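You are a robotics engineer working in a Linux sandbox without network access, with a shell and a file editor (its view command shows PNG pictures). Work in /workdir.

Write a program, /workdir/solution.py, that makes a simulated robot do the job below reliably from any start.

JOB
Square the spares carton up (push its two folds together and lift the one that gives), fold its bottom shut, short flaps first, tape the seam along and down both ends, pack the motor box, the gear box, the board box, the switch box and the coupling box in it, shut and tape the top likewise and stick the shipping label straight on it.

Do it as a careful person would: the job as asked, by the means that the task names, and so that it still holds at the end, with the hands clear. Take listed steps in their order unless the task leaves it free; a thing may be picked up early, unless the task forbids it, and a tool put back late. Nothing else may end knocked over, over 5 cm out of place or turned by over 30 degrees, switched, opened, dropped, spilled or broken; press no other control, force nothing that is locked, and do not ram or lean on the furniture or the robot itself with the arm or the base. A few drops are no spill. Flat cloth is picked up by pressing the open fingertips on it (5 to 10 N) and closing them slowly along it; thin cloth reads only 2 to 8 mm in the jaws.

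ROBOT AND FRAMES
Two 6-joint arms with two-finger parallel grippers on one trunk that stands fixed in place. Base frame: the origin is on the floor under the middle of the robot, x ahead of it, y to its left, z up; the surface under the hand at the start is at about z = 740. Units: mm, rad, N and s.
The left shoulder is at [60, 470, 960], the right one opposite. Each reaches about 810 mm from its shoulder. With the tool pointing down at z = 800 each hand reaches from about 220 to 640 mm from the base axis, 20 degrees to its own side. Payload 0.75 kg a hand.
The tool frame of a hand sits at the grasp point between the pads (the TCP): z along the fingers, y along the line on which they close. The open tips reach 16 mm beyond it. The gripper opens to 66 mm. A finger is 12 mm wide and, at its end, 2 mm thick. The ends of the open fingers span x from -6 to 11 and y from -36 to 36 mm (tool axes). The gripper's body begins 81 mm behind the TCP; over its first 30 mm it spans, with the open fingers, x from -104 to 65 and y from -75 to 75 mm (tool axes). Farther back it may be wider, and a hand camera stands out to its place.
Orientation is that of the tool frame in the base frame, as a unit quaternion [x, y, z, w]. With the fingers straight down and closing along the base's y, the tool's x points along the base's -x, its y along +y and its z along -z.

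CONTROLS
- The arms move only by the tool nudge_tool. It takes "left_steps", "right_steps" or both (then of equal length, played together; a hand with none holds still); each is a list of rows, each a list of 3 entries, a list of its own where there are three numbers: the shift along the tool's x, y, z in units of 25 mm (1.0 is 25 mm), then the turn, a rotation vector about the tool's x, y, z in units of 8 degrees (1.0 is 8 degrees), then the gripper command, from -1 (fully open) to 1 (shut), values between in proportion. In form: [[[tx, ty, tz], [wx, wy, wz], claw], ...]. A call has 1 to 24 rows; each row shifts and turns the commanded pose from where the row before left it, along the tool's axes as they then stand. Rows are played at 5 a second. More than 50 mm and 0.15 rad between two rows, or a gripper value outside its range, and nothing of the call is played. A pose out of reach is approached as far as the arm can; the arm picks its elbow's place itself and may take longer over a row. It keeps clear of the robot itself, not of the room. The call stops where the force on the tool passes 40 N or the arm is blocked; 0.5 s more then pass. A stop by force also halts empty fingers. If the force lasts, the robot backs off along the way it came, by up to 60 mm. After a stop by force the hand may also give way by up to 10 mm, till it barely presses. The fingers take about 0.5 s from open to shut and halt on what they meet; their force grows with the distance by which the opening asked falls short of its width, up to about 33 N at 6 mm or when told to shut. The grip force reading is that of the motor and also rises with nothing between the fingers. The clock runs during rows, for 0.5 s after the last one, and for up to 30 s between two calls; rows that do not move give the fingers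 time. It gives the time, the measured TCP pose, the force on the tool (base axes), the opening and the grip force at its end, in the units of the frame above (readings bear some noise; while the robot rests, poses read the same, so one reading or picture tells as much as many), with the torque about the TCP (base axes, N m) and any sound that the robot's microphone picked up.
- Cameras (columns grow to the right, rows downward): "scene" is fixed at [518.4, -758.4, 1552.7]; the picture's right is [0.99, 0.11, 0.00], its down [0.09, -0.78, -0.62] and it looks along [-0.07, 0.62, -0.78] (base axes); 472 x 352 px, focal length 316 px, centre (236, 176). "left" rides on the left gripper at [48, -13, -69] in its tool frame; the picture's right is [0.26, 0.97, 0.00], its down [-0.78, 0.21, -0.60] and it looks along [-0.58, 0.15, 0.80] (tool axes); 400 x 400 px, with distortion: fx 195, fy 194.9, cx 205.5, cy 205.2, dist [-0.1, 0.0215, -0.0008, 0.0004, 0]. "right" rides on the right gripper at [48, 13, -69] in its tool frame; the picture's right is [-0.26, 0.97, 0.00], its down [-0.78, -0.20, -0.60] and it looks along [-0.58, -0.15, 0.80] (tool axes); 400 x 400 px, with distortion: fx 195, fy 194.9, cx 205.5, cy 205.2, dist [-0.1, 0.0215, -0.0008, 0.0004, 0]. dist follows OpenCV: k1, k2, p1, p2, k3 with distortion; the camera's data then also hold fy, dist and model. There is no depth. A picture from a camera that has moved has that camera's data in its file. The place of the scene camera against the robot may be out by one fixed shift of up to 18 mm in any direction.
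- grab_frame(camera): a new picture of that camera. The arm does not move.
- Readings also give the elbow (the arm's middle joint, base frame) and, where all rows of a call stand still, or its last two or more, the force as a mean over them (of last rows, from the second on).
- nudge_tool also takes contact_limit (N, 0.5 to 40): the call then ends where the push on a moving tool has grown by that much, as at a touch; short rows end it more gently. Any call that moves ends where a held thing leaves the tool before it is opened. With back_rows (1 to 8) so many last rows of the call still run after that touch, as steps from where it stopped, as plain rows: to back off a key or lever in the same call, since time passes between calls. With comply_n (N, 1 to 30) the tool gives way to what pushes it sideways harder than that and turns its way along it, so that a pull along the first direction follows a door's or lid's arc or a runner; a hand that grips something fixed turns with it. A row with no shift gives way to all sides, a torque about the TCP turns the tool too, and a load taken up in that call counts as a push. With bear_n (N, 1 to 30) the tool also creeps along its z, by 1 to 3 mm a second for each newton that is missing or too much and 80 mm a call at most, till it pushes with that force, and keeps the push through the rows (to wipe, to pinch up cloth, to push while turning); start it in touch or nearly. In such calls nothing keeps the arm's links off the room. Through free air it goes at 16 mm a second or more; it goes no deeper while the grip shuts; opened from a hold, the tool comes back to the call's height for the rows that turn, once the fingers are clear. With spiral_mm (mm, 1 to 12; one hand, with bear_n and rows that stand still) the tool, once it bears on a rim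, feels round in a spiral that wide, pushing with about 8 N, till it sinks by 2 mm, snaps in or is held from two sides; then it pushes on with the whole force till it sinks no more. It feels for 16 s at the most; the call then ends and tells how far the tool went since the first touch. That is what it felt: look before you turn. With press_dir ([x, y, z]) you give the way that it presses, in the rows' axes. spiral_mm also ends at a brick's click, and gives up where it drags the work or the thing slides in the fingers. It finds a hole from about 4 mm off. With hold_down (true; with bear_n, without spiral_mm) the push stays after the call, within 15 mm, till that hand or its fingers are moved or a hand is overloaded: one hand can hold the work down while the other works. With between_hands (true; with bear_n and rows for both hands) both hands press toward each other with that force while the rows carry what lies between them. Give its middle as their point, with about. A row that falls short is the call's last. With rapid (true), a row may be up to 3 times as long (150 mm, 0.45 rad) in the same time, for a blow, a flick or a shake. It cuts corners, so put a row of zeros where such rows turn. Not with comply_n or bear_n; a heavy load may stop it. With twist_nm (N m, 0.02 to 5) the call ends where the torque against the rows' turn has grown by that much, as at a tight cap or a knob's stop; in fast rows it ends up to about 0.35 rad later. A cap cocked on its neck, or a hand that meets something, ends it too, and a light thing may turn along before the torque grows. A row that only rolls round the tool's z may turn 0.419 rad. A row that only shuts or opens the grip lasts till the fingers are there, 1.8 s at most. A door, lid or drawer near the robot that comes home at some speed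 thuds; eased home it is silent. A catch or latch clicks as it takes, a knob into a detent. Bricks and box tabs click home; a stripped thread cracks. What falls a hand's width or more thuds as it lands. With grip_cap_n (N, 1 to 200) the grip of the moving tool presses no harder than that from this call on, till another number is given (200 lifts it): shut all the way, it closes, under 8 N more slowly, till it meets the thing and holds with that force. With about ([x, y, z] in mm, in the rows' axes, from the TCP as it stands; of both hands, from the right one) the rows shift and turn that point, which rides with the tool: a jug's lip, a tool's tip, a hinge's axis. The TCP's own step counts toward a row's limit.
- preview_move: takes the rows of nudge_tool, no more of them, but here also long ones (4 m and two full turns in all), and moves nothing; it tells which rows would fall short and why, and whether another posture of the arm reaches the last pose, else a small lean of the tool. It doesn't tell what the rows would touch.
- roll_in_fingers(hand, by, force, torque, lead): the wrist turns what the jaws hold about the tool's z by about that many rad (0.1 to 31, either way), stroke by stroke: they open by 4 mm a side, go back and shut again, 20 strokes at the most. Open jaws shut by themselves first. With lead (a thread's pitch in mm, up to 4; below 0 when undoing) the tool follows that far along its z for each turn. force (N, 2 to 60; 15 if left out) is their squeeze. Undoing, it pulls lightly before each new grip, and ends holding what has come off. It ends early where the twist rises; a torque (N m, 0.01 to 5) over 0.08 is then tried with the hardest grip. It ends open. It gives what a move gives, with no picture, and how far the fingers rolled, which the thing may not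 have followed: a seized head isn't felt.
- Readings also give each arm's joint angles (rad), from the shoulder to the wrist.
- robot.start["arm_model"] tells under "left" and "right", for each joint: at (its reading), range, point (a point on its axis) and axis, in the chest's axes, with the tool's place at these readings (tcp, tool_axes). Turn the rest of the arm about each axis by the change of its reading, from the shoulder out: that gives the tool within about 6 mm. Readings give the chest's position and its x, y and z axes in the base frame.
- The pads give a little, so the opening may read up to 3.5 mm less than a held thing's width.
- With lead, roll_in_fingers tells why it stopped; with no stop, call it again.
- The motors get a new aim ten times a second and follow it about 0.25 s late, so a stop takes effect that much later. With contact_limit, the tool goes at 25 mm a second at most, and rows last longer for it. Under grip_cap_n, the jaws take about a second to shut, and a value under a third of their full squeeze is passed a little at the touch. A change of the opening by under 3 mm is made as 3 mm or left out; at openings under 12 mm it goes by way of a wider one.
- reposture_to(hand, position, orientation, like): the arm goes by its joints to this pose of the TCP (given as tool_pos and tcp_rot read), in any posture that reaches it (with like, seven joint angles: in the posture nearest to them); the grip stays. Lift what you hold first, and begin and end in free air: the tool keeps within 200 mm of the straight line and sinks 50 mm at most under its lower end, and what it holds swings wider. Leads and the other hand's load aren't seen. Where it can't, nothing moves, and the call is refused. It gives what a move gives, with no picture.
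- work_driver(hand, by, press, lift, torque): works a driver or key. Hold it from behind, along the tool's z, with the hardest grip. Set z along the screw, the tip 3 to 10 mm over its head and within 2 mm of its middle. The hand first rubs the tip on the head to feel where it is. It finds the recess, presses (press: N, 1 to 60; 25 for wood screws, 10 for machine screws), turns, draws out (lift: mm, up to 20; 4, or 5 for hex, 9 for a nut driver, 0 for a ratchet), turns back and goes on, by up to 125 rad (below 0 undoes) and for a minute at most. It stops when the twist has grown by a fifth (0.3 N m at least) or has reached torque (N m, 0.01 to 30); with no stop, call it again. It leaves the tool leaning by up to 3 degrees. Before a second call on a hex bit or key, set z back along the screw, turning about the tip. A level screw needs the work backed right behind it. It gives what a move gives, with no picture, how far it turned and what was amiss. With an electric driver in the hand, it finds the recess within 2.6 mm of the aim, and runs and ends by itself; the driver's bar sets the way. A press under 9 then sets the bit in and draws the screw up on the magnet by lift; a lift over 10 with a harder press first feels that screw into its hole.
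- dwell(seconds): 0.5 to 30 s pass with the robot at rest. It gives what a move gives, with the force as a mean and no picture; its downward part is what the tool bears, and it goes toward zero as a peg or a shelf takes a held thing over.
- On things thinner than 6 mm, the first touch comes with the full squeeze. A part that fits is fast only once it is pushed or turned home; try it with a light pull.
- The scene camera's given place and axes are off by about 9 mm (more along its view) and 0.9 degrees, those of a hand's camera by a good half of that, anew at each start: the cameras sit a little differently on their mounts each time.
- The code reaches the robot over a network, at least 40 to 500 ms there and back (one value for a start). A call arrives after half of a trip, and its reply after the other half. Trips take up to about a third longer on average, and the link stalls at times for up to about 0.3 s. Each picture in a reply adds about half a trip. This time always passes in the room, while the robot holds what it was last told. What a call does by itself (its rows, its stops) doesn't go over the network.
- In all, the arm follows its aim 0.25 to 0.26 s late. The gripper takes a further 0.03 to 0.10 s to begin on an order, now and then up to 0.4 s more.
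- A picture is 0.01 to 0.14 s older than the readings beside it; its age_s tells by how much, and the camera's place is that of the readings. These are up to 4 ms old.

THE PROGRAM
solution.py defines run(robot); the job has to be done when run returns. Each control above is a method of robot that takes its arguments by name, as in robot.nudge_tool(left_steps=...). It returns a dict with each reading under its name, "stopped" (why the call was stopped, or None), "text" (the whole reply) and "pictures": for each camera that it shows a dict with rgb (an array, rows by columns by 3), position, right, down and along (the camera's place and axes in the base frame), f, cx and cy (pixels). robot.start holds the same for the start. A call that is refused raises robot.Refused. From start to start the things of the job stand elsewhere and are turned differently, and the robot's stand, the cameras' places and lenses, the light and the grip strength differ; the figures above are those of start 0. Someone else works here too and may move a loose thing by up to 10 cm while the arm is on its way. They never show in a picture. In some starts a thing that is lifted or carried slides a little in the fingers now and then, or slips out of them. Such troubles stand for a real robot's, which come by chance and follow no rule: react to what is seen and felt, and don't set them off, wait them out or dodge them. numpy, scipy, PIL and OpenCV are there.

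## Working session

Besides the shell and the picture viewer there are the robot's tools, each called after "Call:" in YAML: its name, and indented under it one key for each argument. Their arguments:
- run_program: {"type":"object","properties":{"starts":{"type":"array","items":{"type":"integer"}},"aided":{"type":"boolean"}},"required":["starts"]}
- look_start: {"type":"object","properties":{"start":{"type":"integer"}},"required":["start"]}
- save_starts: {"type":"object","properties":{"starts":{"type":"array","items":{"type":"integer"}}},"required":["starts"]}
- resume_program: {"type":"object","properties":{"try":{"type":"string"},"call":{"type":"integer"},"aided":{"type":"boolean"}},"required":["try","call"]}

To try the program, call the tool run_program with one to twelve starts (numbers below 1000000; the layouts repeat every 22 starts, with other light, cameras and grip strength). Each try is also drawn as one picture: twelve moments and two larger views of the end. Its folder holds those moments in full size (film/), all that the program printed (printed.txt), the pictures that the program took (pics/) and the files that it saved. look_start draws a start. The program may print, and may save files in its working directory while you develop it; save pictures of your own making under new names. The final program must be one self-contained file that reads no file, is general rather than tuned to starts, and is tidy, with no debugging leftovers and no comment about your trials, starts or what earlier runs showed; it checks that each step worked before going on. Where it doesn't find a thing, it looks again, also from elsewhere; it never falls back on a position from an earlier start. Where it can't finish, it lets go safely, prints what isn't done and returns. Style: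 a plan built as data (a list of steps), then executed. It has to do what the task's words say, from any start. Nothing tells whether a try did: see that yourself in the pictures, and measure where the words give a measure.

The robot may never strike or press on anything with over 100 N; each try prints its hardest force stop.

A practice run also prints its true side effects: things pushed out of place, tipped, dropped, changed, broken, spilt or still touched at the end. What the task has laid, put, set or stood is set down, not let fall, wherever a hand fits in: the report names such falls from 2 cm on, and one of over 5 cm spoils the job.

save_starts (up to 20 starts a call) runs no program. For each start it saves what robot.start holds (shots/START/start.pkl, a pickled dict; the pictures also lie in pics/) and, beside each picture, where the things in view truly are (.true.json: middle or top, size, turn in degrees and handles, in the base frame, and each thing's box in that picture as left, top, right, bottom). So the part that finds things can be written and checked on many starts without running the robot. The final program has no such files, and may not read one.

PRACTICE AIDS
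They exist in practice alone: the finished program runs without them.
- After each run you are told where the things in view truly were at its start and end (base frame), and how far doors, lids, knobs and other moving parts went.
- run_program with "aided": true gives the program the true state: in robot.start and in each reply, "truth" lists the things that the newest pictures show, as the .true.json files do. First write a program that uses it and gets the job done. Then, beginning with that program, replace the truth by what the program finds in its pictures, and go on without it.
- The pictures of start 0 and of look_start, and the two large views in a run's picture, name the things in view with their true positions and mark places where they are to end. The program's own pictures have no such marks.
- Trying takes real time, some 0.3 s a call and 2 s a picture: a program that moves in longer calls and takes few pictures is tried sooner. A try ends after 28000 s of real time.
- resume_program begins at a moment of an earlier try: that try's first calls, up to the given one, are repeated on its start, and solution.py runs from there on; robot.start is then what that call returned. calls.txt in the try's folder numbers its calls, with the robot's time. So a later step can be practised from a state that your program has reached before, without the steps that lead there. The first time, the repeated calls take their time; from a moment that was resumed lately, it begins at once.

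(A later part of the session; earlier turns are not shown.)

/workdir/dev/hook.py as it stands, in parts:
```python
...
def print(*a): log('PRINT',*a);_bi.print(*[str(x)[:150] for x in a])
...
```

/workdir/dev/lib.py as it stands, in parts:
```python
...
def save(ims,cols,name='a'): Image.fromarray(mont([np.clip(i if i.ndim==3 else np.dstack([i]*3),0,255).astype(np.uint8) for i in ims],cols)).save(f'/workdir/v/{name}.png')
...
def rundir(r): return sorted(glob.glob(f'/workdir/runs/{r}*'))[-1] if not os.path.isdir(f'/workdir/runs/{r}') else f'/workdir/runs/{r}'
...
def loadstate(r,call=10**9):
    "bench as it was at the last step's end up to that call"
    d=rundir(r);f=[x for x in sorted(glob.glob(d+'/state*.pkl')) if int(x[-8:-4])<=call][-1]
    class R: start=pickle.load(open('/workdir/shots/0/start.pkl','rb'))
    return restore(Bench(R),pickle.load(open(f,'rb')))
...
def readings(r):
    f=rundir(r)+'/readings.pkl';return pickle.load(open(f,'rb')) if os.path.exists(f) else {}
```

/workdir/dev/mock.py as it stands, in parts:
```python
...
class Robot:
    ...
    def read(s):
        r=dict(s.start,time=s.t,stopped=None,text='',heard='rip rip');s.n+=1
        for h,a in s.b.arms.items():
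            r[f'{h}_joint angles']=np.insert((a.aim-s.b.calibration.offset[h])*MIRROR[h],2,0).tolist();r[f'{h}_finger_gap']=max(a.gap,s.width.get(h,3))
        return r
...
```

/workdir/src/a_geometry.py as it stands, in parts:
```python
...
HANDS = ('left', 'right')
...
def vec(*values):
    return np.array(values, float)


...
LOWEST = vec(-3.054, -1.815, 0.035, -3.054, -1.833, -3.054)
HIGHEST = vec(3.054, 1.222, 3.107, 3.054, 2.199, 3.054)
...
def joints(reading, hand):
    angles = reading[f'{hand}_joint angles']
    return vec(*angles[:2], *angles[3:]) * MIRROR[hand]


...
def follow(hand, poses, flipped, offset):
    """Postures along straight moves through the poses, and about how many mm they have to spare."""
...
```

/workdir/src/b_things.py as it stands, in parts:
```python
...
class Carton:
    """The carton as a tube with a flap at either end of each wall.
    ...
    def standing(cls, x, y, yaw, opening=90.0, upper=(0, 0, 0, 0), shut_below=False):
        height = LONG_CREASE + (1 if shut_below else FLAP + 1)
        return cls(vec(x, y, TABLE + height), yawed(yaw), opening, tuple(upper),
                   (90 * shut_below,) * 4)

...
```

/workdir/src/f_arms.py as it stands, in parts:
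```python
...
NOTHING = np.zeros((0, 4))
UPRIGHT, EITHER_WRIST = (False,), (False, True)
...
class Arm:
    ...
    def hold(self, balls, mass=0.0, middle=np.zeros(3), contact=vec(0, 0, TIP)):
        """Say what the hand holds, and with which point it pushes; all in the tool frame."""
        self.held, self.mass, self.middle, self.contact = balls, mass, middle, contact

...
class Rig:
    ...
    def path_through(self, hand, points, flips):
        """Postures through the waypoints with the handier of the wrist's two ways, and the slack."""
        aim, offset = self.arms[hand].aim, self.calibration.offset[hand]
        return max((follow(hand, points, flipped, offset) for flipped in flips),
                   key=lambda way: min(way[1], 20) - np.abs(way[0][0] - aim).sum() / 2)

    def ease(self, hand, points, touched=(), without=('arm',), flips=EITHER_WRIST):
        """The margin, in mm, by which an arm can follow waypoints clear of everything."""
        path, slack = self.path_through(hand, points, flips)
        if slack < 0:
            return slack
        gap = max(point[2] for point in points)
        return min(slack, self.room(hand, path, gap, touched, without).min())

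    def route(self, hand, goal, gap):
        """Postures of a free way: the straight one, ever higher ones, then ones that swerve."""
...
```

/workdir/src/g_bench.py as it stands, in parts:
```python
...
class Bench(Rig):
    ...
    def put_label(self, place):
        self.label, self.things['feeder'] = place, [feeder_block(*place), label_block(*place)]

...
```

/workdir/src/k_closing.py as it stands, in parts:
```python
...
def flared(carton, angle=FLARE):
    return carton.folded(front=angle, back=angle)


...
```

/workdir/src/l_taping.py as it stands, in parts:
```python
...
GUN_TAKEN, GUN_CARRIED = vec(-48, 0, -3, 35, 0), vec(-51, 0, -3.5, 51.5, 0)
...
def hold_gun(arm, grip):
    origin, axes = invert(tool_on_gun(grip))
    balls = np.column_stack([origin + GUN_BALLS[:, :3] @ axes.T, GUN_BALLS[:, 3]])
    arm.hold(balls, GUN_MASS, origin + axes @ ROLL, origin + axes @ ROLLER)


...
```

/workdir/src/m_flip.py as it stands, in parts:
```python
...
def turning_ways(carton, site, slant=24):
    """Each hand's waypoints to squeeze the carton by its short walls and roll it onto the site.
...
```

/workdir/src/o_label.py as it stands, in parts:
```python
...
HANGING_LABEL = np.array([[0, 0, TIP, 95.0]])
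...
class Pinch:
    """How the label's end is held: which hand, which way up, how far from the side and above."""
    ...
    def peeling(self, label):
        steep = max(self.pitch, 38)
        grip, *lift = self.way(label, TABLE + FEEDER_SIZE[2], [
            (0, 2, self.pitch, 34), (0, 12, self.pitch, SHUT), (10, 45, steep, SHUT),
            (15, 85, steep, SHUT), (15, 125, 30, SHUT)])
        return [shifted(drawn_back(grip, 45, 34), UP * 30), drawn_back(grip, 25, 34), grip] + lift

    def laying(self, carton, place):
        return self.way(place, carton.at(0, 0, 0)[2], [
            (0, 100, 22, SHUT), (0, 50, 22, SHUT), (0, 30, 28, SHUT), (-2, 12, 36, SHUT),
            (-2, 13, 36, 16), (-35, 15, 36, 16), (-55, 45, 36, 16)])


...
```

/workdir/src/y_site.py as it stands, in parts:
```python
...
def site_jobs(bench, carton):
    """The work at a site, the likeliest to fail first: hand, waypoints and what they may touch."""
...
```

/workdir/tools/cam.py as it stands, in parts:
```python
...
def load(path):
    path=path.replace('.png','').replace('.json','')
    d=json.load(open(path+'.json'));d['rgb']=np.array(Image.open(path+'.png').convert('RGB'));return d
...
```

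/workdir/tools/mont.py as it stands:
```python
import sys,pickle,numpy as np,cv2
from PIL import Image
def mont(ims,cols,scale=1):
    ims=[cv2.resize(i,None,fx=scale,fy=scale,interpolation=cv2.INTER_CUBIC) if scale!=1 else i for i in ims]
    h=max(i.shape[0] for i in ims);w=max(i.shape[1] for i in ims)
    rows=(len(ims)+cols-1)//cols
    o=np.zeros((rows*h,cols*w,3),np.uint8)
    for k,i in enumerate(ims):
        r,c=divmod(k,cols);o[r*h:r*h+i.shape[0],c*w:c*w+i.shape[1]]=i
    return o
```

View /workdir/v/a.png

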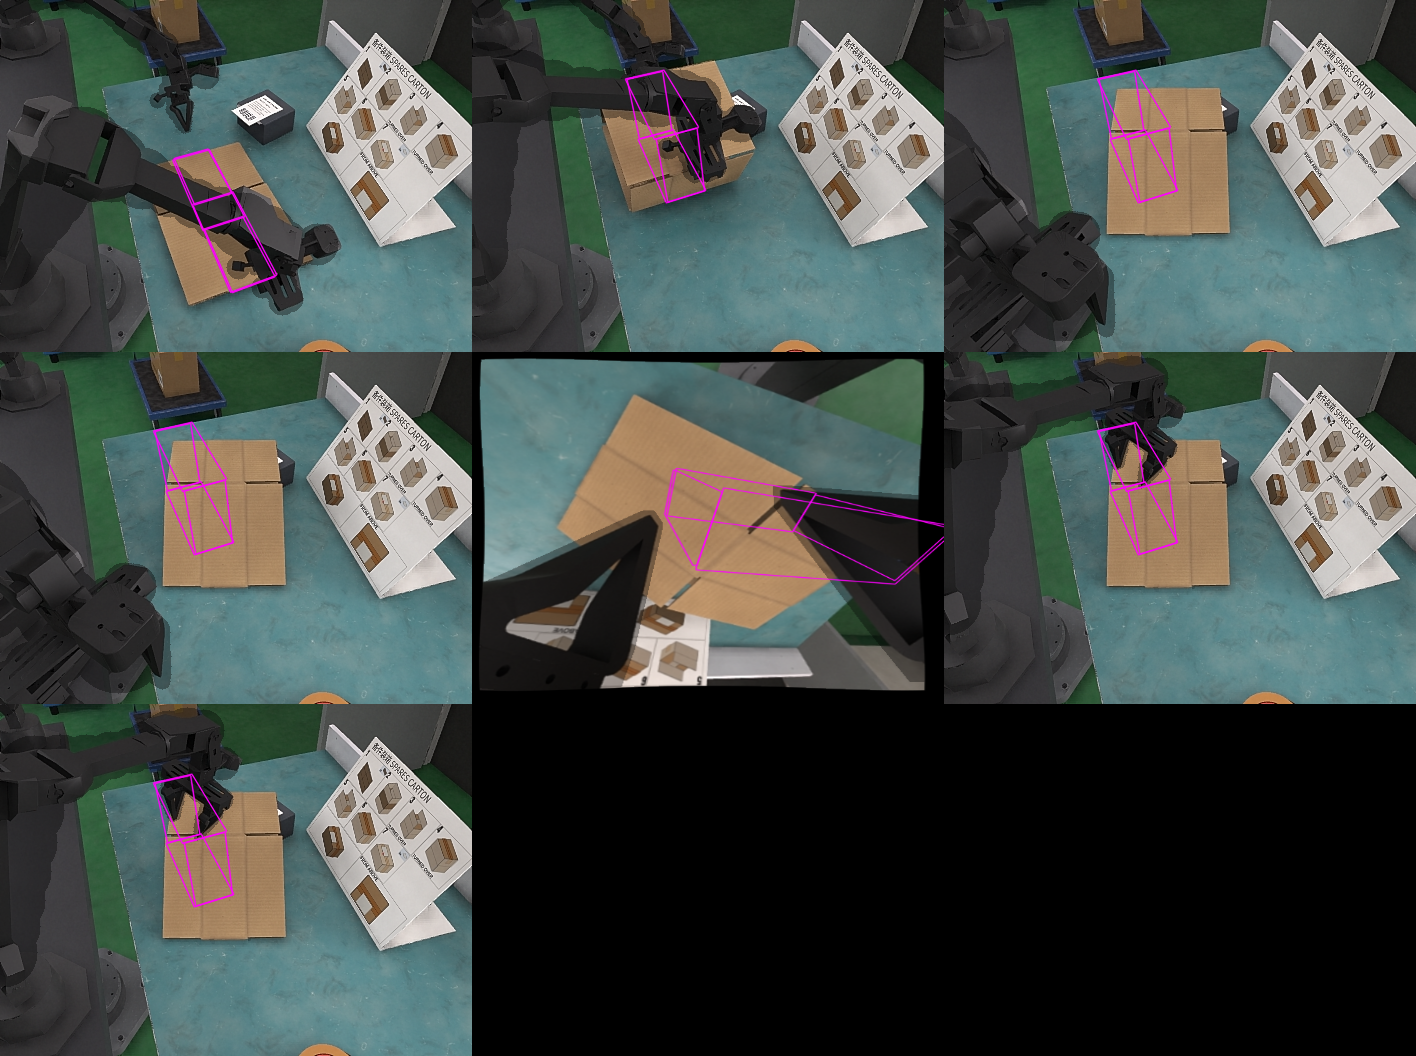

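```bash
cd /workdir && for d in runs/10[345]_start*; do awk -v d=$(basename $d) '/square_carton:/{n++; if(n%2==1){p=prev}; l[n%2]=$0} {if(/ see / && last~/square_carton:/){split(p,a,"|"); sub(/\| truth.*/,"",$0); sub(/front.*/,"",$0); print d, substr(a[2],1,45), substr(a[3],1,48), $0}; last=$0; prev=$0}' $d/log.txt; done | sed 's/  */ /g; s/F(0,-1,-1)//; s/F(0,1,0)//; s/g0.0//' | cut -c1-190
```

```text
103_start0 l lag(5,4,0) r0   est(0,-2,-2) r lag(1,3,3) r1 g0.0  est(0,0,-1) rd12 #265 see [ 466.8 -204.3 94.4 90. ] -> [ 469.7 -200.1 94. 92.1] 
103_start1 l lag(10,5,5) r1   est(0,-3,-3 r lag(-2,1,0) r0 g0.0  est(-2,0,-1) rd1 #323 see [487.1 -76.3 99.3 90. ] -> [487.6 -69.6 99.4 91.4] 
103_start11 l lag(5,2,4) r1   est(0,-2,-3) r lag(1,0,5) r1 g0.0  est(1,1,-4) rd11 #302 see [ 452.4 -169. 87.1 90. ] -> [ 454. -164.2 87.5 90.7] 
103_start2 l lag(5,4,1) r0   est(2,-5,-1) r lag(1,0,1) r1 g0.0  est(-3,0,-2) rd10 #324 see [ 450.8 -182.1 86.9 90. ] -> [ 453.2 -177.7 87.5 91.4] 
103_start3 l lag(7,2,2) r1   est(-1,-2,-1 r lag(2,1,4) r1 g0.0  est(-1,1,-2) rd10 #283 see [ 437.3 -188.5 95.5 90. ] -> [ 437.9 -186.2 95.7 92.1] 
103_start5 l lag(4,5,0) r0   est(1,-4,-2) r lag(1,1,3) r0 g0.0  est(1,1,-1) rd10 #294 see [ 429.4 -198. 84.2 90. ] -> [ 434.4 -192.5 84.5 91.5] 
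103_start7 l lag(6,3,1) r1   est(0,-1,-1) r lag(2,0,4) r1 g0.0  est(0,1,-1) rd14 #297 see [ 516.3 -159. 96.6 90. ] -> [ 516.6 -153.8 96.9 91. ] 
103_start9 l lag(4,3,2) r1   est(1,-3,-3) r lag(2,0,3) r1 g0.0  est(-1,1,-2) rd13 #275 see [466.5 -86.3 93.1 90. ] -> [468.2 -83. 92.9 92. ] 
104_start12 #283 see [ 403.6 -232.5 89.9 90. ] -> [ 404.6 -231. 90.3 96.7] 
104_start13 #331 see [ 413.4 -185.3 85.3 90. ] -> [ 413.5 -181.6 86. 88.4] 
104_start15 #279 see [ 346.5 -105.2 105.2 90. ] -> [ 347.2 -104.3 106.1 92.9] 
104_start17 #295 see [ 461.9 -204.6 104.4 90. ] -> [ 461.6 -206.2 104.2 92.2] 
104_start18 #272 see [ 446.8 -179. 92.7 90. ] -> [ 446.8 -175.7 93. 91.3] 
104_start20 #301 see [ 432.9 -142.1 90.9 90. ] -> [ 433.4 -141.2 91. 91.2] 
104_start21 #243 see [ 439.5 -208.3 89.9 90. ] -> [ 441.9 -208. 89.4 93.5] 
105_start1 l lag(8,2,5) r1   est(-1,-1,-3 r lag(2,2,4) r1 g21.9  est(1,2,-2) rd11 #221 see [ 463.7 -108.5 88.1 90. ] -> [ 466.1 -106.3 88.4 91.4] 
105_start10 l lag(0,1,-1) r0   est(1,-2,-1 r lag(1,0,4) r0 g21.9  est(2,2,-2) rd10 #258 see [ 429.4 -234.6 107.2 90. ] -> [ 427.1 -227.5 107.7 88.9] 
105_start12 l lag(6,0,3) r0   est(2,-6,0) r lag(-1,1,5) r1 g22.1  est(2,2,-5) rd6 #201 see [ 423.1 -258.2 96.7 90. ] -> [ 423.5 -259.4 97.1 95.3] 
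105_start13 l lag(4,4,3) r0   est(1,-4,-2) r lag(1,2,4) r1 g22.4  est(0,1,-4) rd11 #202 see [ 430.3 -224.9 88.8 90. ] -> [ 429.2 -221.1 89.1 91.7] 
105_start14 l lag(6,2,5) r1   est(1,-5,-1) r lag(1,3,4) r1 g22.0  est(-1,0,-4) rd1 #190 see [ 441.8 -215.8 91. 90. ] -> [ 443.5 -213.5 91.4 93.7] 
105_start19 l lag(2,4,1) r0   est(0,-3,-2) r lag(3,0,5) r1 g22.0  est(0,2,-6) rd9 #205 see [ 391.2 -213.9 81.7 90. ] -> [ 394.4 -210.5 81.6 90. ] 
105_start20 l lag(3,1,2) r0   est(2,-4,-2) r lag(2,1,3) r1 g21.8  est(0,1,-2) rd10 #202 see [ 436.2 -161.1 92.6 90. ] -> [ 436.5 -162.6 92.6 92.8] 
105_start21 l lag(2,4,-2) r0   est(0,-2,-1 r lag(0,1,6) r1 g21.6  est(1,2,-4) rd10 #213 see [ 445.8 -231.2 92.7 90. ] -> [ 448.2 -146. 93. 103.4] 
105_start4 l lag(1,-1,4) r0   est(2,-4,-2 r lag(0,-1,5) r1 g22.1  est(0,2,-4) rd8 #231 see FAILED guess [ 428.8 -213.6 96.8 90. ] 
105_start4 l lag(5,5,4) r1   est(0,-3,-4) r lag(2,0,2) r0 g0.0  est(0,2,0) rd14 #253 see [483.5 -89.3 88.5 90. ] -> [482.3 -83.7 88.5 91. ] 
105_start8 l lag(6,3,2) r1   est(0,-2,-2) r lag(3,3,5) r1 g21.9  est(-2,0,-3) rd9 #242 see [ 479.6 -152.4 89.9 90. ] -> [ 480.3 -150.1 90.2 92.1] 
```

```bash
cd /workdir && sed -n '/== square the carton/,/== spread/p' runs/105_start4/log.txt | cut -c1-210 | head -24; python - <<'E'
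exec(open('/workdir/dev/lib.py').read())
R=readings('105_start4')
ims=[]
for n in range(222,238):
    for c,p in R[n]['pictures'].items():
        print(n,c,[(t['name'][13:],t.get('centre'),t.get('yaw'),t.get('now')) for t in R[n].get('truth') or [] if 'spares' in t['name'] and 'flap' not in t['name'] and 'inside' not in t['name']])
        ims.append(cv2.resize(cv2.imdecode(p['rgb'],1),(472,352)))
save(ims[:6],3)
E
```

```text
== square the carton and stand it up () call 215 t326
  #216 see [ 428.9 -213.4   96.7    2. ] -> [ 428.8 -213.6   96.8  -20.4] front [ 428.8 -213.6  742. ] | truth backW 178
  #219 see [ 428.8 -213.6   96.8    2. ] -> [ 428.8 -213.6   96.8   -4.3] front [ 428.8 -213.6  742. ] | truth backW 178; leftW 2
#220 t343 go:1925 | l lag(-6,-4,0) r1 g0.0 F(0,0,0) est(2,-1,0) rd15 | r lag(-2,0,-1) r0 g22.2 F(0,0,0) est(0,0,0) rd4
#221 t348 go:1925 | l lag(2,-1,3) r1 g0.0 F(1,-9,-3) est(2,-11,-4) rd19 | r lag(-6,3,2) r2 g19.5 F(-2,18,0) est(2,17,-6) rd21
#222 t351 go:1925 | l lag(2,-1,4) r1 g0.0 F(0,-4,-3) est(1,-5,-5) rd8 | r lag(-1,-3,3) r1 g21.1 F(-1,8,0) est(1,9,-6) rd14
#223 t356 go:1925 | l lag(1,-1,4) r0 g0.0 F(0,-1,-1) est(2,-4,-2) rd12 | r lag(0,-1,5) r1 g22.1 F(0,1,0) est(0,2,-4) rd8
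#224 t357 square_carton:1937 | l lag(-1,-3,1) r0 g0.0 F(0,0,0) est(0,1,0) rd14
#225 t359 square_carton:1938 | l lag(1,0,-3) r0 g0.0 F(0,0,0) est(0,0,2) rd14
  #231 see FAILED guess [ 428.8 -213.6   96.8   90. ] | truth  [415, -142, 797] y-82.0 t19; backW 95; leftW 85; rightW 85
PRINT trouble in "square the carton and stand it up": the carton does not show where or as it should be
   >> heard: thud t 364.8
#233 t367 back_off:2834 | r lag(-1,1,-1) r0 g30.2 F(0,0,0) est(-1,-1,0) rd5
  #235 see [ 428.8 -213.6   96.8   30. ] -> [494.4 -26.6  82.   24.4] front [494.4 -26.6 742. ] | truth  [486, -20, 742] y-97.0 t0; backW 155; rightW 25
  #239 see [494.4 -26.6  82.   24.4] -> [494.1 -24.   81.9  25.3] front [494.1 -24.  742. ] | truth  [486, -20, 742] y-97.0 t0; backW 155; leftW 25
#240 t378 slide_carton:1906 | l lag(-1,0,2) r0 g0.0 F(0,0,0) est(0,0,-1) rd5
  #243 see [480.4 -95.6  86.8   2. ] -> [483.6 -89.   88.6  23.9] front [483.6 -89.  742. ] | truth  [476, -84, 742] y-91.0 t0; backW 155; rightW 25
  #246 see [483.6 -89.   88.6  23.9] -> [483.5 -89.3  88.5  24.4] front [483.5 -89.3 742. ] | truth  [476, -84, 742] y-91.0 t0; backW 155; leftW 25; rightW 25
#247 t390 go:1925 | l lag(0,-1,2) r0 g0.0 F(0,0,0) est(1,-1,-1) rd13 | r lag(-1,-1,1) r0 g0.0 F(0,0,0) est(0,0,-1) rd3
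#248 t393 go:1925 | l lag(5,6,3) r1 g0.0 F(0,-7,-3) est(0,-9,-6) rd25 | r lag(2,3,1) r0 g0.0 F(0,14,0) est(0,13,0) rd20
#249 t395 go:1925 | l lag(5,6,2) r1 g0.0 F(0,-4,-3) est(0,-6,-6) rd14 | r lag(3,6,5) r2 g0.0 F(0,8,0) est(0,6,-3) rd8
#250 t400 go:1925 | l lag(5,5,4) r1 g0.0 F(0,-1,-1) est(0,-3,-4) rd9 | r lag(2,0,2) r0 g0.0 F(0,1,0) est(0,2,0) rd14
#251 t402 square_carton:1937 | l lag(-2,-2,0) r0 g0.0 F(0,0,0) est(-1,2,0) rd15
#252 t403 square_carton:1938 | l lag(-1,-1,-1) r0 g0.0 F(0,0,0) est(0,0,0) rd14
226 scene [(' left wall', [404.0, -64.0, 917.0], None, 85.0), (' right wall', [435.0, -291.0, 836.0], None, 85.0), (' back wall', [425.0, -212.0, 955.0], None, 95.0)]
227 left [('', [415.0, -142.0, 797.0], -82.0, None), (' left wall', [404.0, -63.0, 916.0], None, 84.9), (' right wall', [435.0, -291.0, 836.0], None, 84.9), (' back wall', [425.0, -212.0, 955.0], None, 95.1)]
228 right [('', [415.0, -142.0, 797.0], -82.0, None), (' left wall', [404.0, -63.0, 916.0], None, 84.9), (' right wall', [435.0, -291.0, 836.0], None, 84.9), (' back wall', [425.0, -212.0, 955.0], None, 95.1)]
229 scene [('', [415.0, -142.0, 797.0], -82.0, None), (' left wall', [404.0, -63.0, 916.0], None, 84.9), (' right wall', [435.0, -291.0, 836.0], None, 84.9), (' back wall', [425.0, -212.0, 955.0], None, 95.1)]
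230 scene [('', [415.0, -142.0, 797.0], -82.0, None), (' left wall', [404.0, -63.0, 916.0], None, 84.9), (' right wall', [436.0, -291.0, 836.0], None, 84.9), (' back wall', [425.0, -212.0, 955.0], None, 95.1)]
231 scene [('', [415.0, -142.0, 797.0], -82.0, None), (' left wall', [404.0, -63.0, 916.0], None, 84.9), (' right wall', [436.0, -291.0, 836.0], None, 84.9), (' back wall', [425.0, -212.0, 955.0], None, 95.1)]
235 scene [('', [486.0, -20.0, 742.0], -97.0, None), (' back wall', [467.0, -173.0, 817.0], None, 155.1), (' right wall', [461.0, -217.0, 778.0], None, 24.9)]
237 scene [('', [486.0, -20.0, 742.0], -97.0, None), (' left wall', [492.0, 23.0, 781.0], None, 24.9), (' back wall', [467.0, -173.0, 817.0], None, 155.1)]
```

View /workdir/v/a.png

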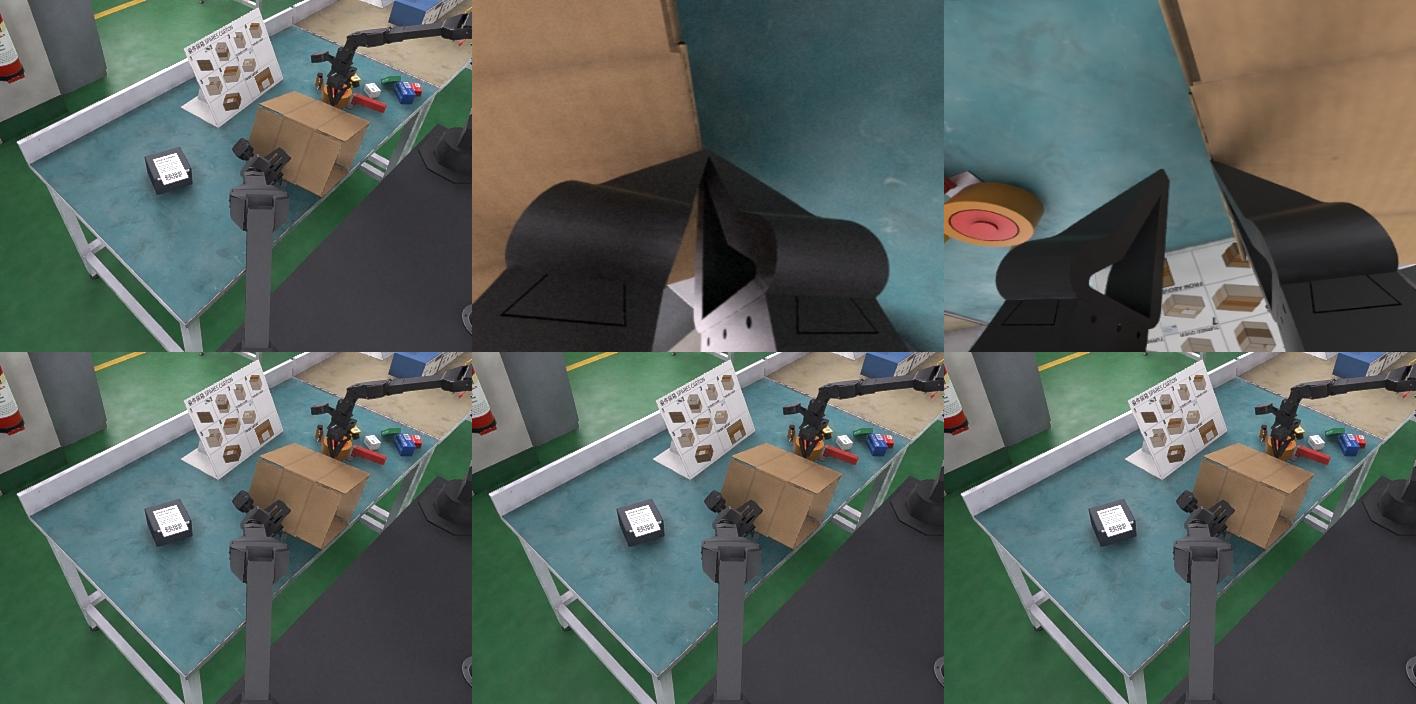

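```bash
cd /workdir && cat src/o_label.py; sed -n '/== lay the label/,$p' runs/105_start13/log.txt | cut -c1-200 | head -30; tail -12 runs/105_start10/log.txt | cut -c1-250; grep " see " runs/105_start10/log.txt | cut -c1-200 | tail -9
```

```text
# --------------------------------------------------------- steps: the label

PINCHED = 15.0
HANGING_LABEL = np.array([[0, 0, TIP, 95.0]])
LABEL_SPOTS = [(along, aside, turned) for along in (0, 20, -20, 40, -40) for aside in (43, -43)
               for turned in (180, 0)]
FIRST_DABS = [(48, 0), (32, 0), (16, 0), (2, 0)]
ALL_DABS = [(along * sense, aside) for aside, sense in ((0, -1), (26, 1), (-26, -1))
            for along in np.linspace(-49, 49, 8)]


@dataclass
class Pinch:
    """How the label's end is held: which hand, which way up, how far from the side and above."""
    hand: str
    roll: int
    lean: float
    pitch: float

    def way(self, place, height, stations):
        """Waypoints by a label's end; a station is ahead, above, the label's pitch and the gap."""
        side, way = heading(place[2] + 90), []
        for ahead, above, pitch, gap in stations:
            onward = heading(place[2], pitch)
            axes = axes_zy(onward * cos(self.lean) + side * sin(self.lean),
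                           cross(onward, side) * self.roll)
            point = vec(*place[:2], height + above)
            point += heading(place[2]) * (ahead + PINCHED - LABEL_SIZE[0] / 2)
            way.append((point - axes[:, 2] * TIP, axes, gap))
        return way

    def peeling(self, label):
        steep = max(self.pitch, 38)
        grip, *lift = self.way(label, TABLE + FEEDER_SIZE[2], [
            (0, 2, self.pitch, 34), (0, 12, self.pitch, SHUT), (10, 45, steep, SHUT),
            (15, 85, steep, SHUT), (15, 125, 30, SHUT)])
        return [shifted(drawn_back(grip, 45, 34), UP * 30), drawn_back(grip, 25, 34), grip] + lift

    def laying(self, carton, place):
        return self.way(place, carton.at(0, 0, 0)[2], [
            (0, 100, 22, SHUT), (0, 50, 22, SHUT), (0, 30, 28, SHUT), (-2, 12, 36, SHUT),
            (-2, 13, 36, 16), (-35, 15, 36, 16), (-55, 45, 36, 16)])


def label_place(carton, spot):
    return vec(*carton.at(*spot[:2], 0)[:2], carton.yaw + spot[2])


def dabbing_ways(carton, hand, place, dabs):
    """Ways for a fingertip to press on points of the label, one after the other."""
    centre = vec(*place[:2], carton.at(0, 0, 0)[2])
    for more, dip in itertools.product((0, 35, -35), (55, 36)):
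        toward = bearing(centre - SHOULDER[hand]) + more
        axes, way = axes_zy(heading(toward, dip), heading(toward + 90)), []
        for dab in dabs:
            point = touching(centre + yawed(place[2]) @ vec(*dab, 0), UP, axes, SHUT)
            way += [shifted(point, UP * 9)] + [pushing(point, -UP * 9)] * 2 + [shifted(point, UP * 9)]
        yield [shifted(way[0], UP * 40)] + way + [shifted(way[-1], UP * 40)]


def label_pinches(bench):
    """The pinches that can peel the label off, with the carton out of the way; plain ones first."""
    pinches = [Pinch(hand, roll, lean, pitch) for pitch, lean, hand, roll in itertools.product(
        (25, 40, 55), (0, 20, -20, 40, -40, 55, -55), HANDS, (-1, 1))]
    return [pinch for pinch in pinches
            if bench.ease(pinch.hand, pinch.peeling(bench.label), ['feeder'], ('arm', 'carton')) > 5]


def plan_label(bench, pinches, margin):
    """A pinch, a place on the shut carton and the other hand's way, with that margin; or None."""
    carton = bench.carton
    pinches = {(pinch.hand, pinch.roll, pinch.lean): pinch for pinch in pinches[::-1]
               if bench.ease(pinch.hand, pinch.peeling(bench.label), ['feeder']) > margin}
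    for spot, pinch in itertools.product(LABEL_SPOTS, sorted(
            pinches.values(), key=lambda pinch: 2 * pinch.pitch + abs(pinch.lean))):
        place, other = label_place(carton, spot), OTHER[pinch.hand]
        way = pinch.laying(carton, place)
        if bench.ease(pinch.hand, way, ['carton']) > margin:
            holder = bench.path_through(pinch.hand, way[3:], EITHER_WRIST)[0][0]
            balls = bench.arms[pinch.hand].balls(holder, 16)
            for dabs in dabbing_ways(carton, other, place, FIRST_DABS):
                bounds = dabs[:3:2] + dabs[-3::2]
                if bench.ease(other, bounds, ['carton'], flips=UPRIGHT) > margin:
                    path = bench.path_through(other, bounds, UPRIGHT)[0]
                    if room_to_balls(bench.arms[other].balls(path, SHUT), balls).min() > 18:
                        return pinch, place, dabs
    return None


def see_fed_label(bench):
    views, feeder = [], bench.things['feeder']
    for height in (240, 330):
        views += [bench.peek(feeder[1][0], height), bench.look('scene')]
        label = find_label(views, cells_near(feeder, 120))
        if label is not None:
            bench.put_label(label)
            return
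    raise Failed('there is no label on the feeder')


def see_laid_label(bench):
    views, floor = [], bench.carton.at(0, 0, 0)[2]
    for height in (220, 300):
        views += [bench.peek(bench.carton.at(0, 0, 0), height), bench.look('scene')]
        match = locate(lambda v: [corners(box_block(LABEL_SIZE + (0.4,), *v, floor))], bench.label,
                       (15, 15, 8), [Sight.of(view, 'white') for view in views])
        if match.good(0.6, 30):
            bench.label = match.values
            return
    raise Failed('the label does not show on the carton')


def peel_label(bench, pinch):
    hand, way = pinch.hand, pinch.peeling(bench.label)
    bench.rest(OTHER[hand])
    bench.enter(hand, way)
    bench.settle(hand)
    bench.move(hand, way[1:3], 8)
    bench.settle(hand)
    bench.grip(hand, SHUT)
    bench.move(hand, way[3:], 7, 0.06)
    bench.arms[hand].hold(HANGING_LABEL)


def lay_label(bench):
    """One hand lays the label on a long flap; the other holds it down while the first lets go."""
    see_standing(bench)
    see_fed_label(bench)
    pinches = label_pinches(bench)
    plan = plan_label(bench, pinches, 14) or plan_label(bench, pinches, 3)
    if not plan:
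        raise Failed('no hand can take the label to the carton')
    pinch, place, dabs = plan
    hand, other, way = pinch.hand, OTHER[pinch.hand], pinch.laying(bench.carton, place)
    peel_label(bench, pinch)
    bench.enter(hand, way)
    bench.settle(hand)
    bench.arms[hand].hold(NOTHING)
    bench.move(hand, way[1:4], 7, 0.06)
    bench.enter(other, dabs, UPRIGHT)
    bench.move(other, dabs[1:-2], 7)
    bench.move(hand, way[4:5] * 2 + way[5:], 5)
    bench.move(other, dabs[-2:], 10)
    bench.label = place
    for hand in HANDS:
        bench.rest(hand)
    see_standing(bench)
    see_laid_label(bench)


def press_label(bench):
    choices = [(hand, way) for hand in HANDS[::-1]
               for way in dabbing_ways(bench.carton, hand, bench.label, ALL_DABS)]
    hand, way = max(choices, key=lambda choice: min(
        25, bench.ease(*choice, ['carton'], flips=UPRIGHT)))
    bench.make_way(hand, way)
    bench.enter(hand, way, UPRIGHT)
    bench.move(hand, way[1:], 9)
    see_laid_label(bench)
    for hand in HANDS:
        bench.rest(hand)
    see_standing(bench)
    askew = abs((bench.label[2] - bench.carton.yaw + 90) % 180 - 90)
    if askew > 5:
        raise Failed(f'the label is {askew:.0f} degrees askew')
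== lay the label on () call 702 t1408
  #703 see [ 455.8 -207.9  125.5   90. ] -> [ 459.  -207.5  124.    90. ] front [ 386.9 -256.2  791.5] | truth  [526, -156, 792] y-56.0 t90; backT 90; backW 92; frontT 90; leftT 90; rightT 90; rightW 
   plan_label 14 (Pinch(hand='left', roll=1, lean=-20, pitch=25), array([ 423.4, -231.6,  304. ]))
#708 t1421 settle:1173 peel_label:2710 | l lag(0,0,-3) r0 g33.8 F(0,0,0) est(-2,2,1) rd12
#709 t1422 settle:1173 peel_label:2710 | l lag(0,-1,1) r0 g33.8 F(0,0,0) est(1,-1,1) rd6
#710 t1423 settle:1173 peel_label:2710 | l lag(1,0,2) r0 g33.8 F(0,0,0) est(-1,1,1) rd4
#711 t1426 peel_label:2711 | l lag(2,2,3) r0 g33.8 F(0,0,0) est(-4,3,1) rd12
#712 t1428 settle:1173 peel_label:2712 | l lag(1,2,0) r0 g33.8 F(0,0,0) est(-1,0,0) rd13
#713 t1429 settle:1173 peel_label:2712 | l lag(0,0,0) r0 g33.8 F(0,0,0) est(-5,4,1) rd13
#714 t1430 grip:1161 peel_label:2713 | l lag(1,0,8) r1 g0.2 F(0,0,0) est(-4,3,-2) rd6
#715 t1435 peel_label:2714 | l lag(-1,0,0) r0 g0.0 F(0,0,0) est(4,-3,0) rd13
#716 STOP ['reposture:1129', 'travel:1246', 'enter:1255'] refused: it found no way there; nothing moved [-5.9  9.1  4. ]
PRINT trouble in "lay the label on": refused: it found no way there; nothing moved
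  #719 see [ 459.  -207.5  124.    90. ] -> [ 459.  -207.3  124.2   90. ] front [ 387.  -256.2  791.5] | truth  [526, -156, 792] y-56.0 t90; backT 90; backW 92; frontT 90; leftT 90; rightT 90; rightW 
PRINT trouble in "lay the label on": there is no label on the feeder
  #727 see [ 459.  -207.3  124.2   90. ] -> [ 459.  -207.3  124.2   90. ] front [ 387.  -256.2  791.5] | truth backT 90; backW 92; frontT 90; leftT 90; rightT 90; rightW 88
   plan_label 14 (Pinch(hand='left', roll=1, lean=-40, pitch=40), array([ 472.1, -150.1,  304.2]))
#732 t1464 settle:1173 peel_label:2710 | l lag(1,-1,1) r0 g34.0 F(0,0,0) est(0,0,0) rd16
#733 t1467 peel_label:2711 | l lag(1,0,0) r0 g34.0 F(0,0,0) est(0,0,0) rd17
#734 t1469 grip:1161 peel_label:2713 | l lag(1,0,-1) r0 g0.0 F(0,0,0) est(0,0,0) rd16
#735 t1474 peel_label:2714 | l lag(0,0,-4) r0 g0.0 F(0,0,0) est(-1,1,1) rd15
#739 t1481 settle:1173 lay_label:2730 | l lag(1,1,-2) r0 g0.0 F(0,0,0) est(0,-1,-1) rd3
#740 t1483 settle:1173 lay_label:2730 | l lag(0,-1,0) r0 g0.0 F(0,0,0) est(-1,1,0) rd5
#741 t1486 lay_label:2732 | l lag(0,0,0) r0 g0.0 F(0,0,0) est(-1,1,-1) rd19
#743 t1495 lay_label:2734 | r lag(3,0,0) r1 g0.0 F(0,0,0) est(1,2,2) rd6
#744 t1499 lay_label:2734 | r lag(3,0,2) r1 g0.0 F(0,0,-9) est(4,4,-9) rd22
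#745 t1503 lay_label:2735 | l lag(-1,-1,-2) r0 g16.0 F(0,0,0) est(0,0,0) rd17
#746 t1505 lay_label:2736 | r lag(4,1,-1) r0 g0.0 F(0,0,0) est(0,0,3) rd8
  #751 see [ 459.  -207.3  124.2   90. ] -> [ 459.4 -207.4  123.8   90. ] front [ 387.1 -255.8  791.5] | truth backT 90; backW 92; frontT 90; leftT 90; rightT 90; rightW 88
  #754 label [ 472.1 -150.1  304.2] -> [ 380.6 -119.1  373.2] truth [379.0, -120.0, 845.0] 194.0 [843.0, 847.0]
== check the tape () call 427 t906
  #428 see [ 454.3 -175.8  132.4   90. ] -> [ 456.  -179.1  133.7   90. ] front [ 393.2 -239.3  877.5] | truth 
   TAPEPIC 436 ... +++ +++ +++ +++ +++ | ... +++ +++ +++ +++ +++ | +++ +++ +++ +++ +++ ... |
   cpu 1 site [ 446.6 -191.4  128.9]
MARK 436
    snap 437:  [400, -243, 876] y-46.0 t90; backB 90; frontB 90; leftB 90; leftW 88; rightB 90; rightW 88
== choose a site for packing (True,) call 437 t928
PRINT trouble in "choose a site for packing": no room to stand the carton
   cpu 12 site [ 446.6 -191.4  128.9]
MARK 437
    snap 438:  [400, -243, 876] y-46.0 t90; backB 90; frontB 90; leftB 90; leftW 88; rightB 90; rightW 88
PRINT not done: choose a site for packing; turn the carton over; spread the long flaps; pack the motor box; pack the gear box; pack the board box; pack the switch box; pack the coupling box; fold the top shut; take the tape gun; tape the top; put the
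  #273 see [ 428.3 -148.2  128.9   58. ] -> [ 425.6 -140.6  131.5   51.9] front [ 339.3 -147.   877.5] | truth  [346, -153, 876] y-48.0 t90; backW 128; rightW 52
  #279 see [ 425.6 -140.6  131.5   51.9] -> [ 422.4 -143.7  131.    48.5] front [ 335.9 -144.3  877.5] | truth  [346, -153, 876] y-48.0 t90; backW 128; leftW 52; rightW 52
  #290 see [ 427.8 -134.1  128.9   48.5] -> [ 430.2 -135.   129.3   47.8] front [ 343.8 -131.9  877.5] | truth  [350, -140, 876] y-51.0 t90; backB -6; backW 130; frontB -7; rightW 50
  #292 see [ 430.2 -135.   129.3   47.8] -> [ 430.1 -134.9  129.3   47.8] front [ 343.7 -131.9  877.5] | truth  [350, -140, 876] y-51.0 t90; backB -6; backW 130; frontB -7; rightW 50
  #298 see [ 430.1 -134.9  129.3   47.8] -> [ 427.  -135.8  129.    45.9] front [ 340.8 -129.5  877.5] | truth  [350, -140, 876] y-51.0 t90; backB -6; backW 130; frontB -7; leftW 50; rightW 50
  #320 see [ 445.7 -196.8  129.    90. ] -> [ 442.4 -191.8  132.4   84.3] front [ 372.7 -243.9  877.5] | truth  [380, -251, 876] y-51.0 t90; backB -6; backW 92; frontB -7; leftW 88; rightB 74; rightW 
  #337 see [ 447.8 -198.4  132.4   90. ] -> [ 446.7 -182.9  132.5   90. ] front [ 382.6 -241.7  877.5] | truth  [388, -248, 876] y-47.0 t90; backB 90; backT 6; backW 92; frontB -6; leftB 90; leftW 88;
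  #348 see [ 446.7 -182.9  132.5   90. ] -> [ 454.3 -175.8  132.4   90. ] front [ 390.  -234.4  877.5] | truth  [397, -240, 876] y-47.0 t91; backB 90; backW 92; frontB 90; leftB 90; leftW 88
  #428 see [ 454.3 -175.8  132.4   90. ] -> [ 456.  -179.1  133.7   90. ] front [ 393.2 -239.3  877.5] | truth 
```

```bash
cd /workdir && cat src/m_flip.py; sed -n '/^def follow/,/^def hand_balls/p' src/a_geometry.py
```

```text
# -------------------------------------------- steps: turning the carton over

TURNING_AXIS, TURNING_HEIGHT, SQUEEZE = -78.0, 180.0, 11.0


def turning_ways(carton, site, slant=24):
    """Each hand's waypoints to squeeze the carton by its short walls and roll it onto the site.

    The left hand's two fingertips turn it; the right hand's shut ones are the pivot.
    """
    start = carton.at(0, 0, TURNING_AXIS)
    end = vec(*site[:2], TABLE - TURNING_AXIS)

    def grips(share, rise, clear, force):
        middle = start + (end - start) * share
        middle[2] += rise * (TABLE + TURNING_HEIGHT - middle[2])
        yaw = carton.yaw + (site[2] - carton.yaw) * share
        left, front, _ = yawed(yaw).T
        jaws = spin(left * -np.radians(15 + 180 * share)) @ front
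        dip = 8 * cos(180 * share)
        turner = axes_zy(-left * cos(dip) - cross(left, jaws) * sin(dip), jaws)
        pivot = axes_zx(heading(yaw - slant, 8), -UP)
        reach = left * (LENGTH / 2 + BOARD + clear)
        return (pushing(touching(middle + reach, left, turner, 60), -left * force),
                pushing(touching(middle - reach, -left, pivot, SHUT), left * force))

    stages = [grips(0, 0, 30, 0), grips(0, 0, 5, 0), grips(0, 0, 0, SQUEEZE)]
    stages += [grips(share, 1, 0, SQUEEZE) for share in np.linspace(0, 1, 13)]
    stages += [grips(1, -0.04, 0, SQUEEZE), grips(1, 0, 5, 0), grips(1, 0, 30, 0)]
    return dict(zip(HANDS, map(list, zip(*stages))))


def turn_carton_over(bench):
    for hand in HANDS:
        bench.rest(hand)
    see_standing(bench)
    slant = max((24, 32, 40), key=lambda slant: min(8, bench.ease(
        'right', turning_ways(bench.carton, bench.site, slant)['right'], (), ('arm', 'carton', 'table'))))
    for hand, way in turning_ways(bench.carton, bench.site, slant).items():
        bench.enter(hand, way)
        bench.settle(hand)
    if see_standing(bench, ()) > 20:
        raise Failed('the carton has been moved')
    ways = turning_ways(bench.carton, bench.site, slant)

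    def go(stages, stride):
        bench.together({hand: way[stages] for hand, way in ways.items()}, stride, 0.08)

    go(np.s_[:2], 10)
    go(np.s_[2:3], 5)
    if max(norm(bench.lag(hand)) for hand in HANDS) > 16:
        raise Failed('the hands do not meet the carton as they should')
    go(np.s_[3:4], 7)
    go(np.s_[4:-3], 12)
    go(np.s_[-3:-2], 7)
    go(np.s_[-2:], 6)
    bench.put_carton(Carton.standing(*bench.site, shut_below=True))
    for hand in HANDS:
        bench.rest(hand)
    see_standing(bench)
def follow(hand, poses, flipped, offset):
    """Postures along straight moves through the poses, and about how many mm they have to spare."""
    fine = [poses[0]] + [p for a, b in zip(poses, poses[1:]) for p in between(a, b, 30, 0.15)]
    path, spans = zip(*(inverse(hand, pose, flipped) for pose in fine))
    path = np.array(path)
    jump = np.abs(np.diff(path, axis=0)).max(initial=0)
    read = path - offset
    spare = min((read - LOWEST).min() - 0.03, (HIGHEST - read).min() - 0.03,
                np.abs(read[:, 4]).min() - 0.12, 0.8 - jump)
    return path, min(spare * 200, REACH - max(spans))


def joint_torques(hand, q, forces):
    """Joint torques (N m) of forces given as (point, force, number of joints that bear it)."""
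    _, _, elbow, wrist, hinges = links(hand, q)
    pivots = [SHOULDER[hand]] * 2 + [elbow] + [wrist] * 3
    torque = np.zeros(6)
    for point, force, count in forces:
        for j in range(count):
            torque[j] += cross(point - pivots[j], force) @ hinges[j] / 1000
    return torque


def hand_balls(hand, gap):
```

```bash
cd /workdir && grep -l "refused" runs/10[0-5]*/log.txt | head -20; grep -h "refused" runs/10[0-5]*/log.txt | grep STOP | cut -c1-160; cat > /tmp/b8.py <<'E'
exec(open('/workdir/dev/lib.py').read())
np.set_printoptions(precision=2)
run='105_start13';b=loadstate(run,702);R=readings(run)
M=pickle.load(open(rundir(run)+'/moves.pkl','rb'))
for m in M:
    if 714<=m['n']<=718: print(m['n'],m['control'],m['where'],m['before'],m['after'],len(m['cmds']))
b.arms['left'].aim=[m for m in M if m['n']==715][0]['aim'];b.arms['right'].aim=joints(R[715],'right')
b.put_label(b.label);b.arms['left'].hold(HANGING_LABEL)
p=Pinch('left',1,-20,25);way=p.laying(b.carton,vec(423.4,-231.6,304))
for fl in (0,1):
    print(fl,follow('left',way,fl,b.calibration.offset['left'])[1],follow('left',p.peeling(b.label),fl,b.calibration.offset['left'])[1])
path,slack=b.path_through('left',way,EITHER_WRIST);print(b.route('left',path[0],0)[::2])
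print(LOWEST,HIGHEST)
E
python /tmp/b8.py; sed -n 714,720p runs/105_start13/calls.txt | cut -c1-300
```

```text
runs/105_start13/log.txt
#716 STOP ['reposture:1129', 'travel:1246', 'enter:1255'] refused: it found no way there; nothing moved [-5.9  9.1  4. ]
714 nudge_tool ['grip:1161', 'peel_label:2713', 'lay_label:2728'] [-0.91  0.84  1.51  2.06  0.61 -0.99] [-0.91  0.83  1.51  2.06  0.62 -1.  ] 2
715 nudge_tool ['peel_label:2714', 'lay_label:2728'] [-0.91  0.83  1.51  2.06  0.62 -1.  ] [-0.87  0.61  1.41  1.36  0.49 -0.24] 20
716 nudge_tool ['travel:1245', 'enter:1255', 'lay_label:2729'] [-0.87  0.61  1.41  1.36  0.49 -0.24] [-0.91  0.64  1.31  1.46  0.29 -0.24] 2
717 reposture_to ['reposture:1129', 'travel:1238', 'rest:1319'] [-0.91  0.64  1.31  1.46  0.29 -0.24] [-0.91  0.64  1.31  1.46  0.28 -0.23] 1
718 nudge_tool ['travel:1248', 'rest:1319', 'back_off:2836'] [-0.91  0.64  1.31  1.46  0.28 -0.23] [-0.11 -0.45  1.9   0.02  1.22 -0.02] 18
0 -1065.564883742602 57.28800434447317
1 22.660182466240485 -13.12418061790574
[[-0.87  0.61  1.41  1.37  0.47 -0.23]
 [-0.9   0.65  1.31  1.48  0.27 -0.24]
 [-0.94  0.68  1.2   1.59  0.07 -0.25]
 [-0.97  0.72  1.1   1.7  -0.13 -0.26]
 [-1.01  0.75  1.    1.81 -0.33 -0.27]
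 [-1.01  0.87  1.    1.81 -0.33 -0.27]]
[-3.05 -1.81  0.04 -3.05 -1.83 -3.05] [3.05 1.22 3.11 3.05 2.2  3.05]
714 1430.3 s nudge_tool
715 1435.3 s nudge_tool
716 1436.7 s nudge_tool
717 1438.2 s reposture_to
718 1442.8 s nudge_tool
719 1443.2 s grab_frame
720 1446.7 s nudge_tool
```

```bash
cd /workdir && cat > /tmp/b9.py <<'E'
exec(open('/workdir/dev/lib.py').read())
b=loadstate('105_start10',437)
print(b.carton.centre,b.carton.yaw,b.label,b.things['leaflet'][0][0])
def detail(site):
    carton=flared(Carton.standing(*site,shut_below=True));out=[]
    for hand,way,ign in site_jobs(b,carton):
        if 'gun' in ign: hold_gun(b.arms[hand],GUN_CARRIED)
        out.append((hand[0],round(b.path_through(hand,way,EITHER_WRIST)[1]),round(b.ease(hand,way,(),('arm','carton',*ign),UPRIGHT if 'gun' in ign else EITHER_WRIST))));b.arms[hand].hold(NOTHING)
    return out
print(detail((458,-205,123)))
for sl in (24,32,40):
    w=turning_ways(b.carton,(458,-205,123),sl)
    print(sl,[[round(follow(h,[p],0,b.calibration.offset[h])[1]) for p in w[h]] for h in HANDS])
E
python /tmp/b9.py; for d in runs/10[345]_start*; do grep -B3 "== choose a site for packing" $d/log.txt | grep snap | cut -c1-60 | sed "s#^#$(basename $d)#"; done
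```

```text
[ 456.  -179.1  877.5] 133.7490845227781 [ 658.5 -110.8   -5.9] [ 782.5 -565.   875. ]
[('r', 12, 12), ('l', 14, 14), ('r', 54, 48), ('r', 106, 106), ('l', 32, 32), ('r', 115, 114), ('l', 53, 16), ('r', -6, -6)]
24 [[83, 75, 73, 108, 105, 102, 94, 78, 59, 39, 22, 10, 4, 6, 0, 24, 16, 16, 15], [-6, 11, 14, 43, 46, 50, 53, 56, 59, 62, 65, 67, 70, 73, 75, 78, 29, 29, 20]]
32 [[83, 75, 73, 108, 105, 102, 94, 78, 59, 39, 22, 10, 4, 6, 0, 24, 16, 16, 15], [19, 31, 34, 63, 66, 69, 72, 74, 77, 80, 82, 84, 87, 89, 91, 94, 42, 43, 36]]
40 [[83, 75, 73, 108, 105, 102, 94, 78, 59, 39, 22, 10, 4, 6, 0, 24, 16, 16, 15], [38, 48, 50, 81, 84, 86, 89, 91, 93, 95, 98, 100, 102, 104, 106, 108, 54, 55, 49]]
104_start15    snap 452:  [392, -239, 876] y-52.0 t90; frontB 90
104_start17    snap 472:  [375, -226, 876] y-49.0 t90
105_start10    snap 437:  [400, -243, 876] y-46.0 t90; backB 90; frontB
105_start12    snap 371:  [357, -242, 876] y-54.0 t90; backB 90; backW 
105_start13    snap 386:  [377, -234, 876] y-50.0 t90
105_start4    snap 441:  [390, -227, 876] y-51.0 t90; backB 90; frontB
105_start8    snap 428:  [380, -230, 876] y-51.0 t90; backB 90; frontB
```

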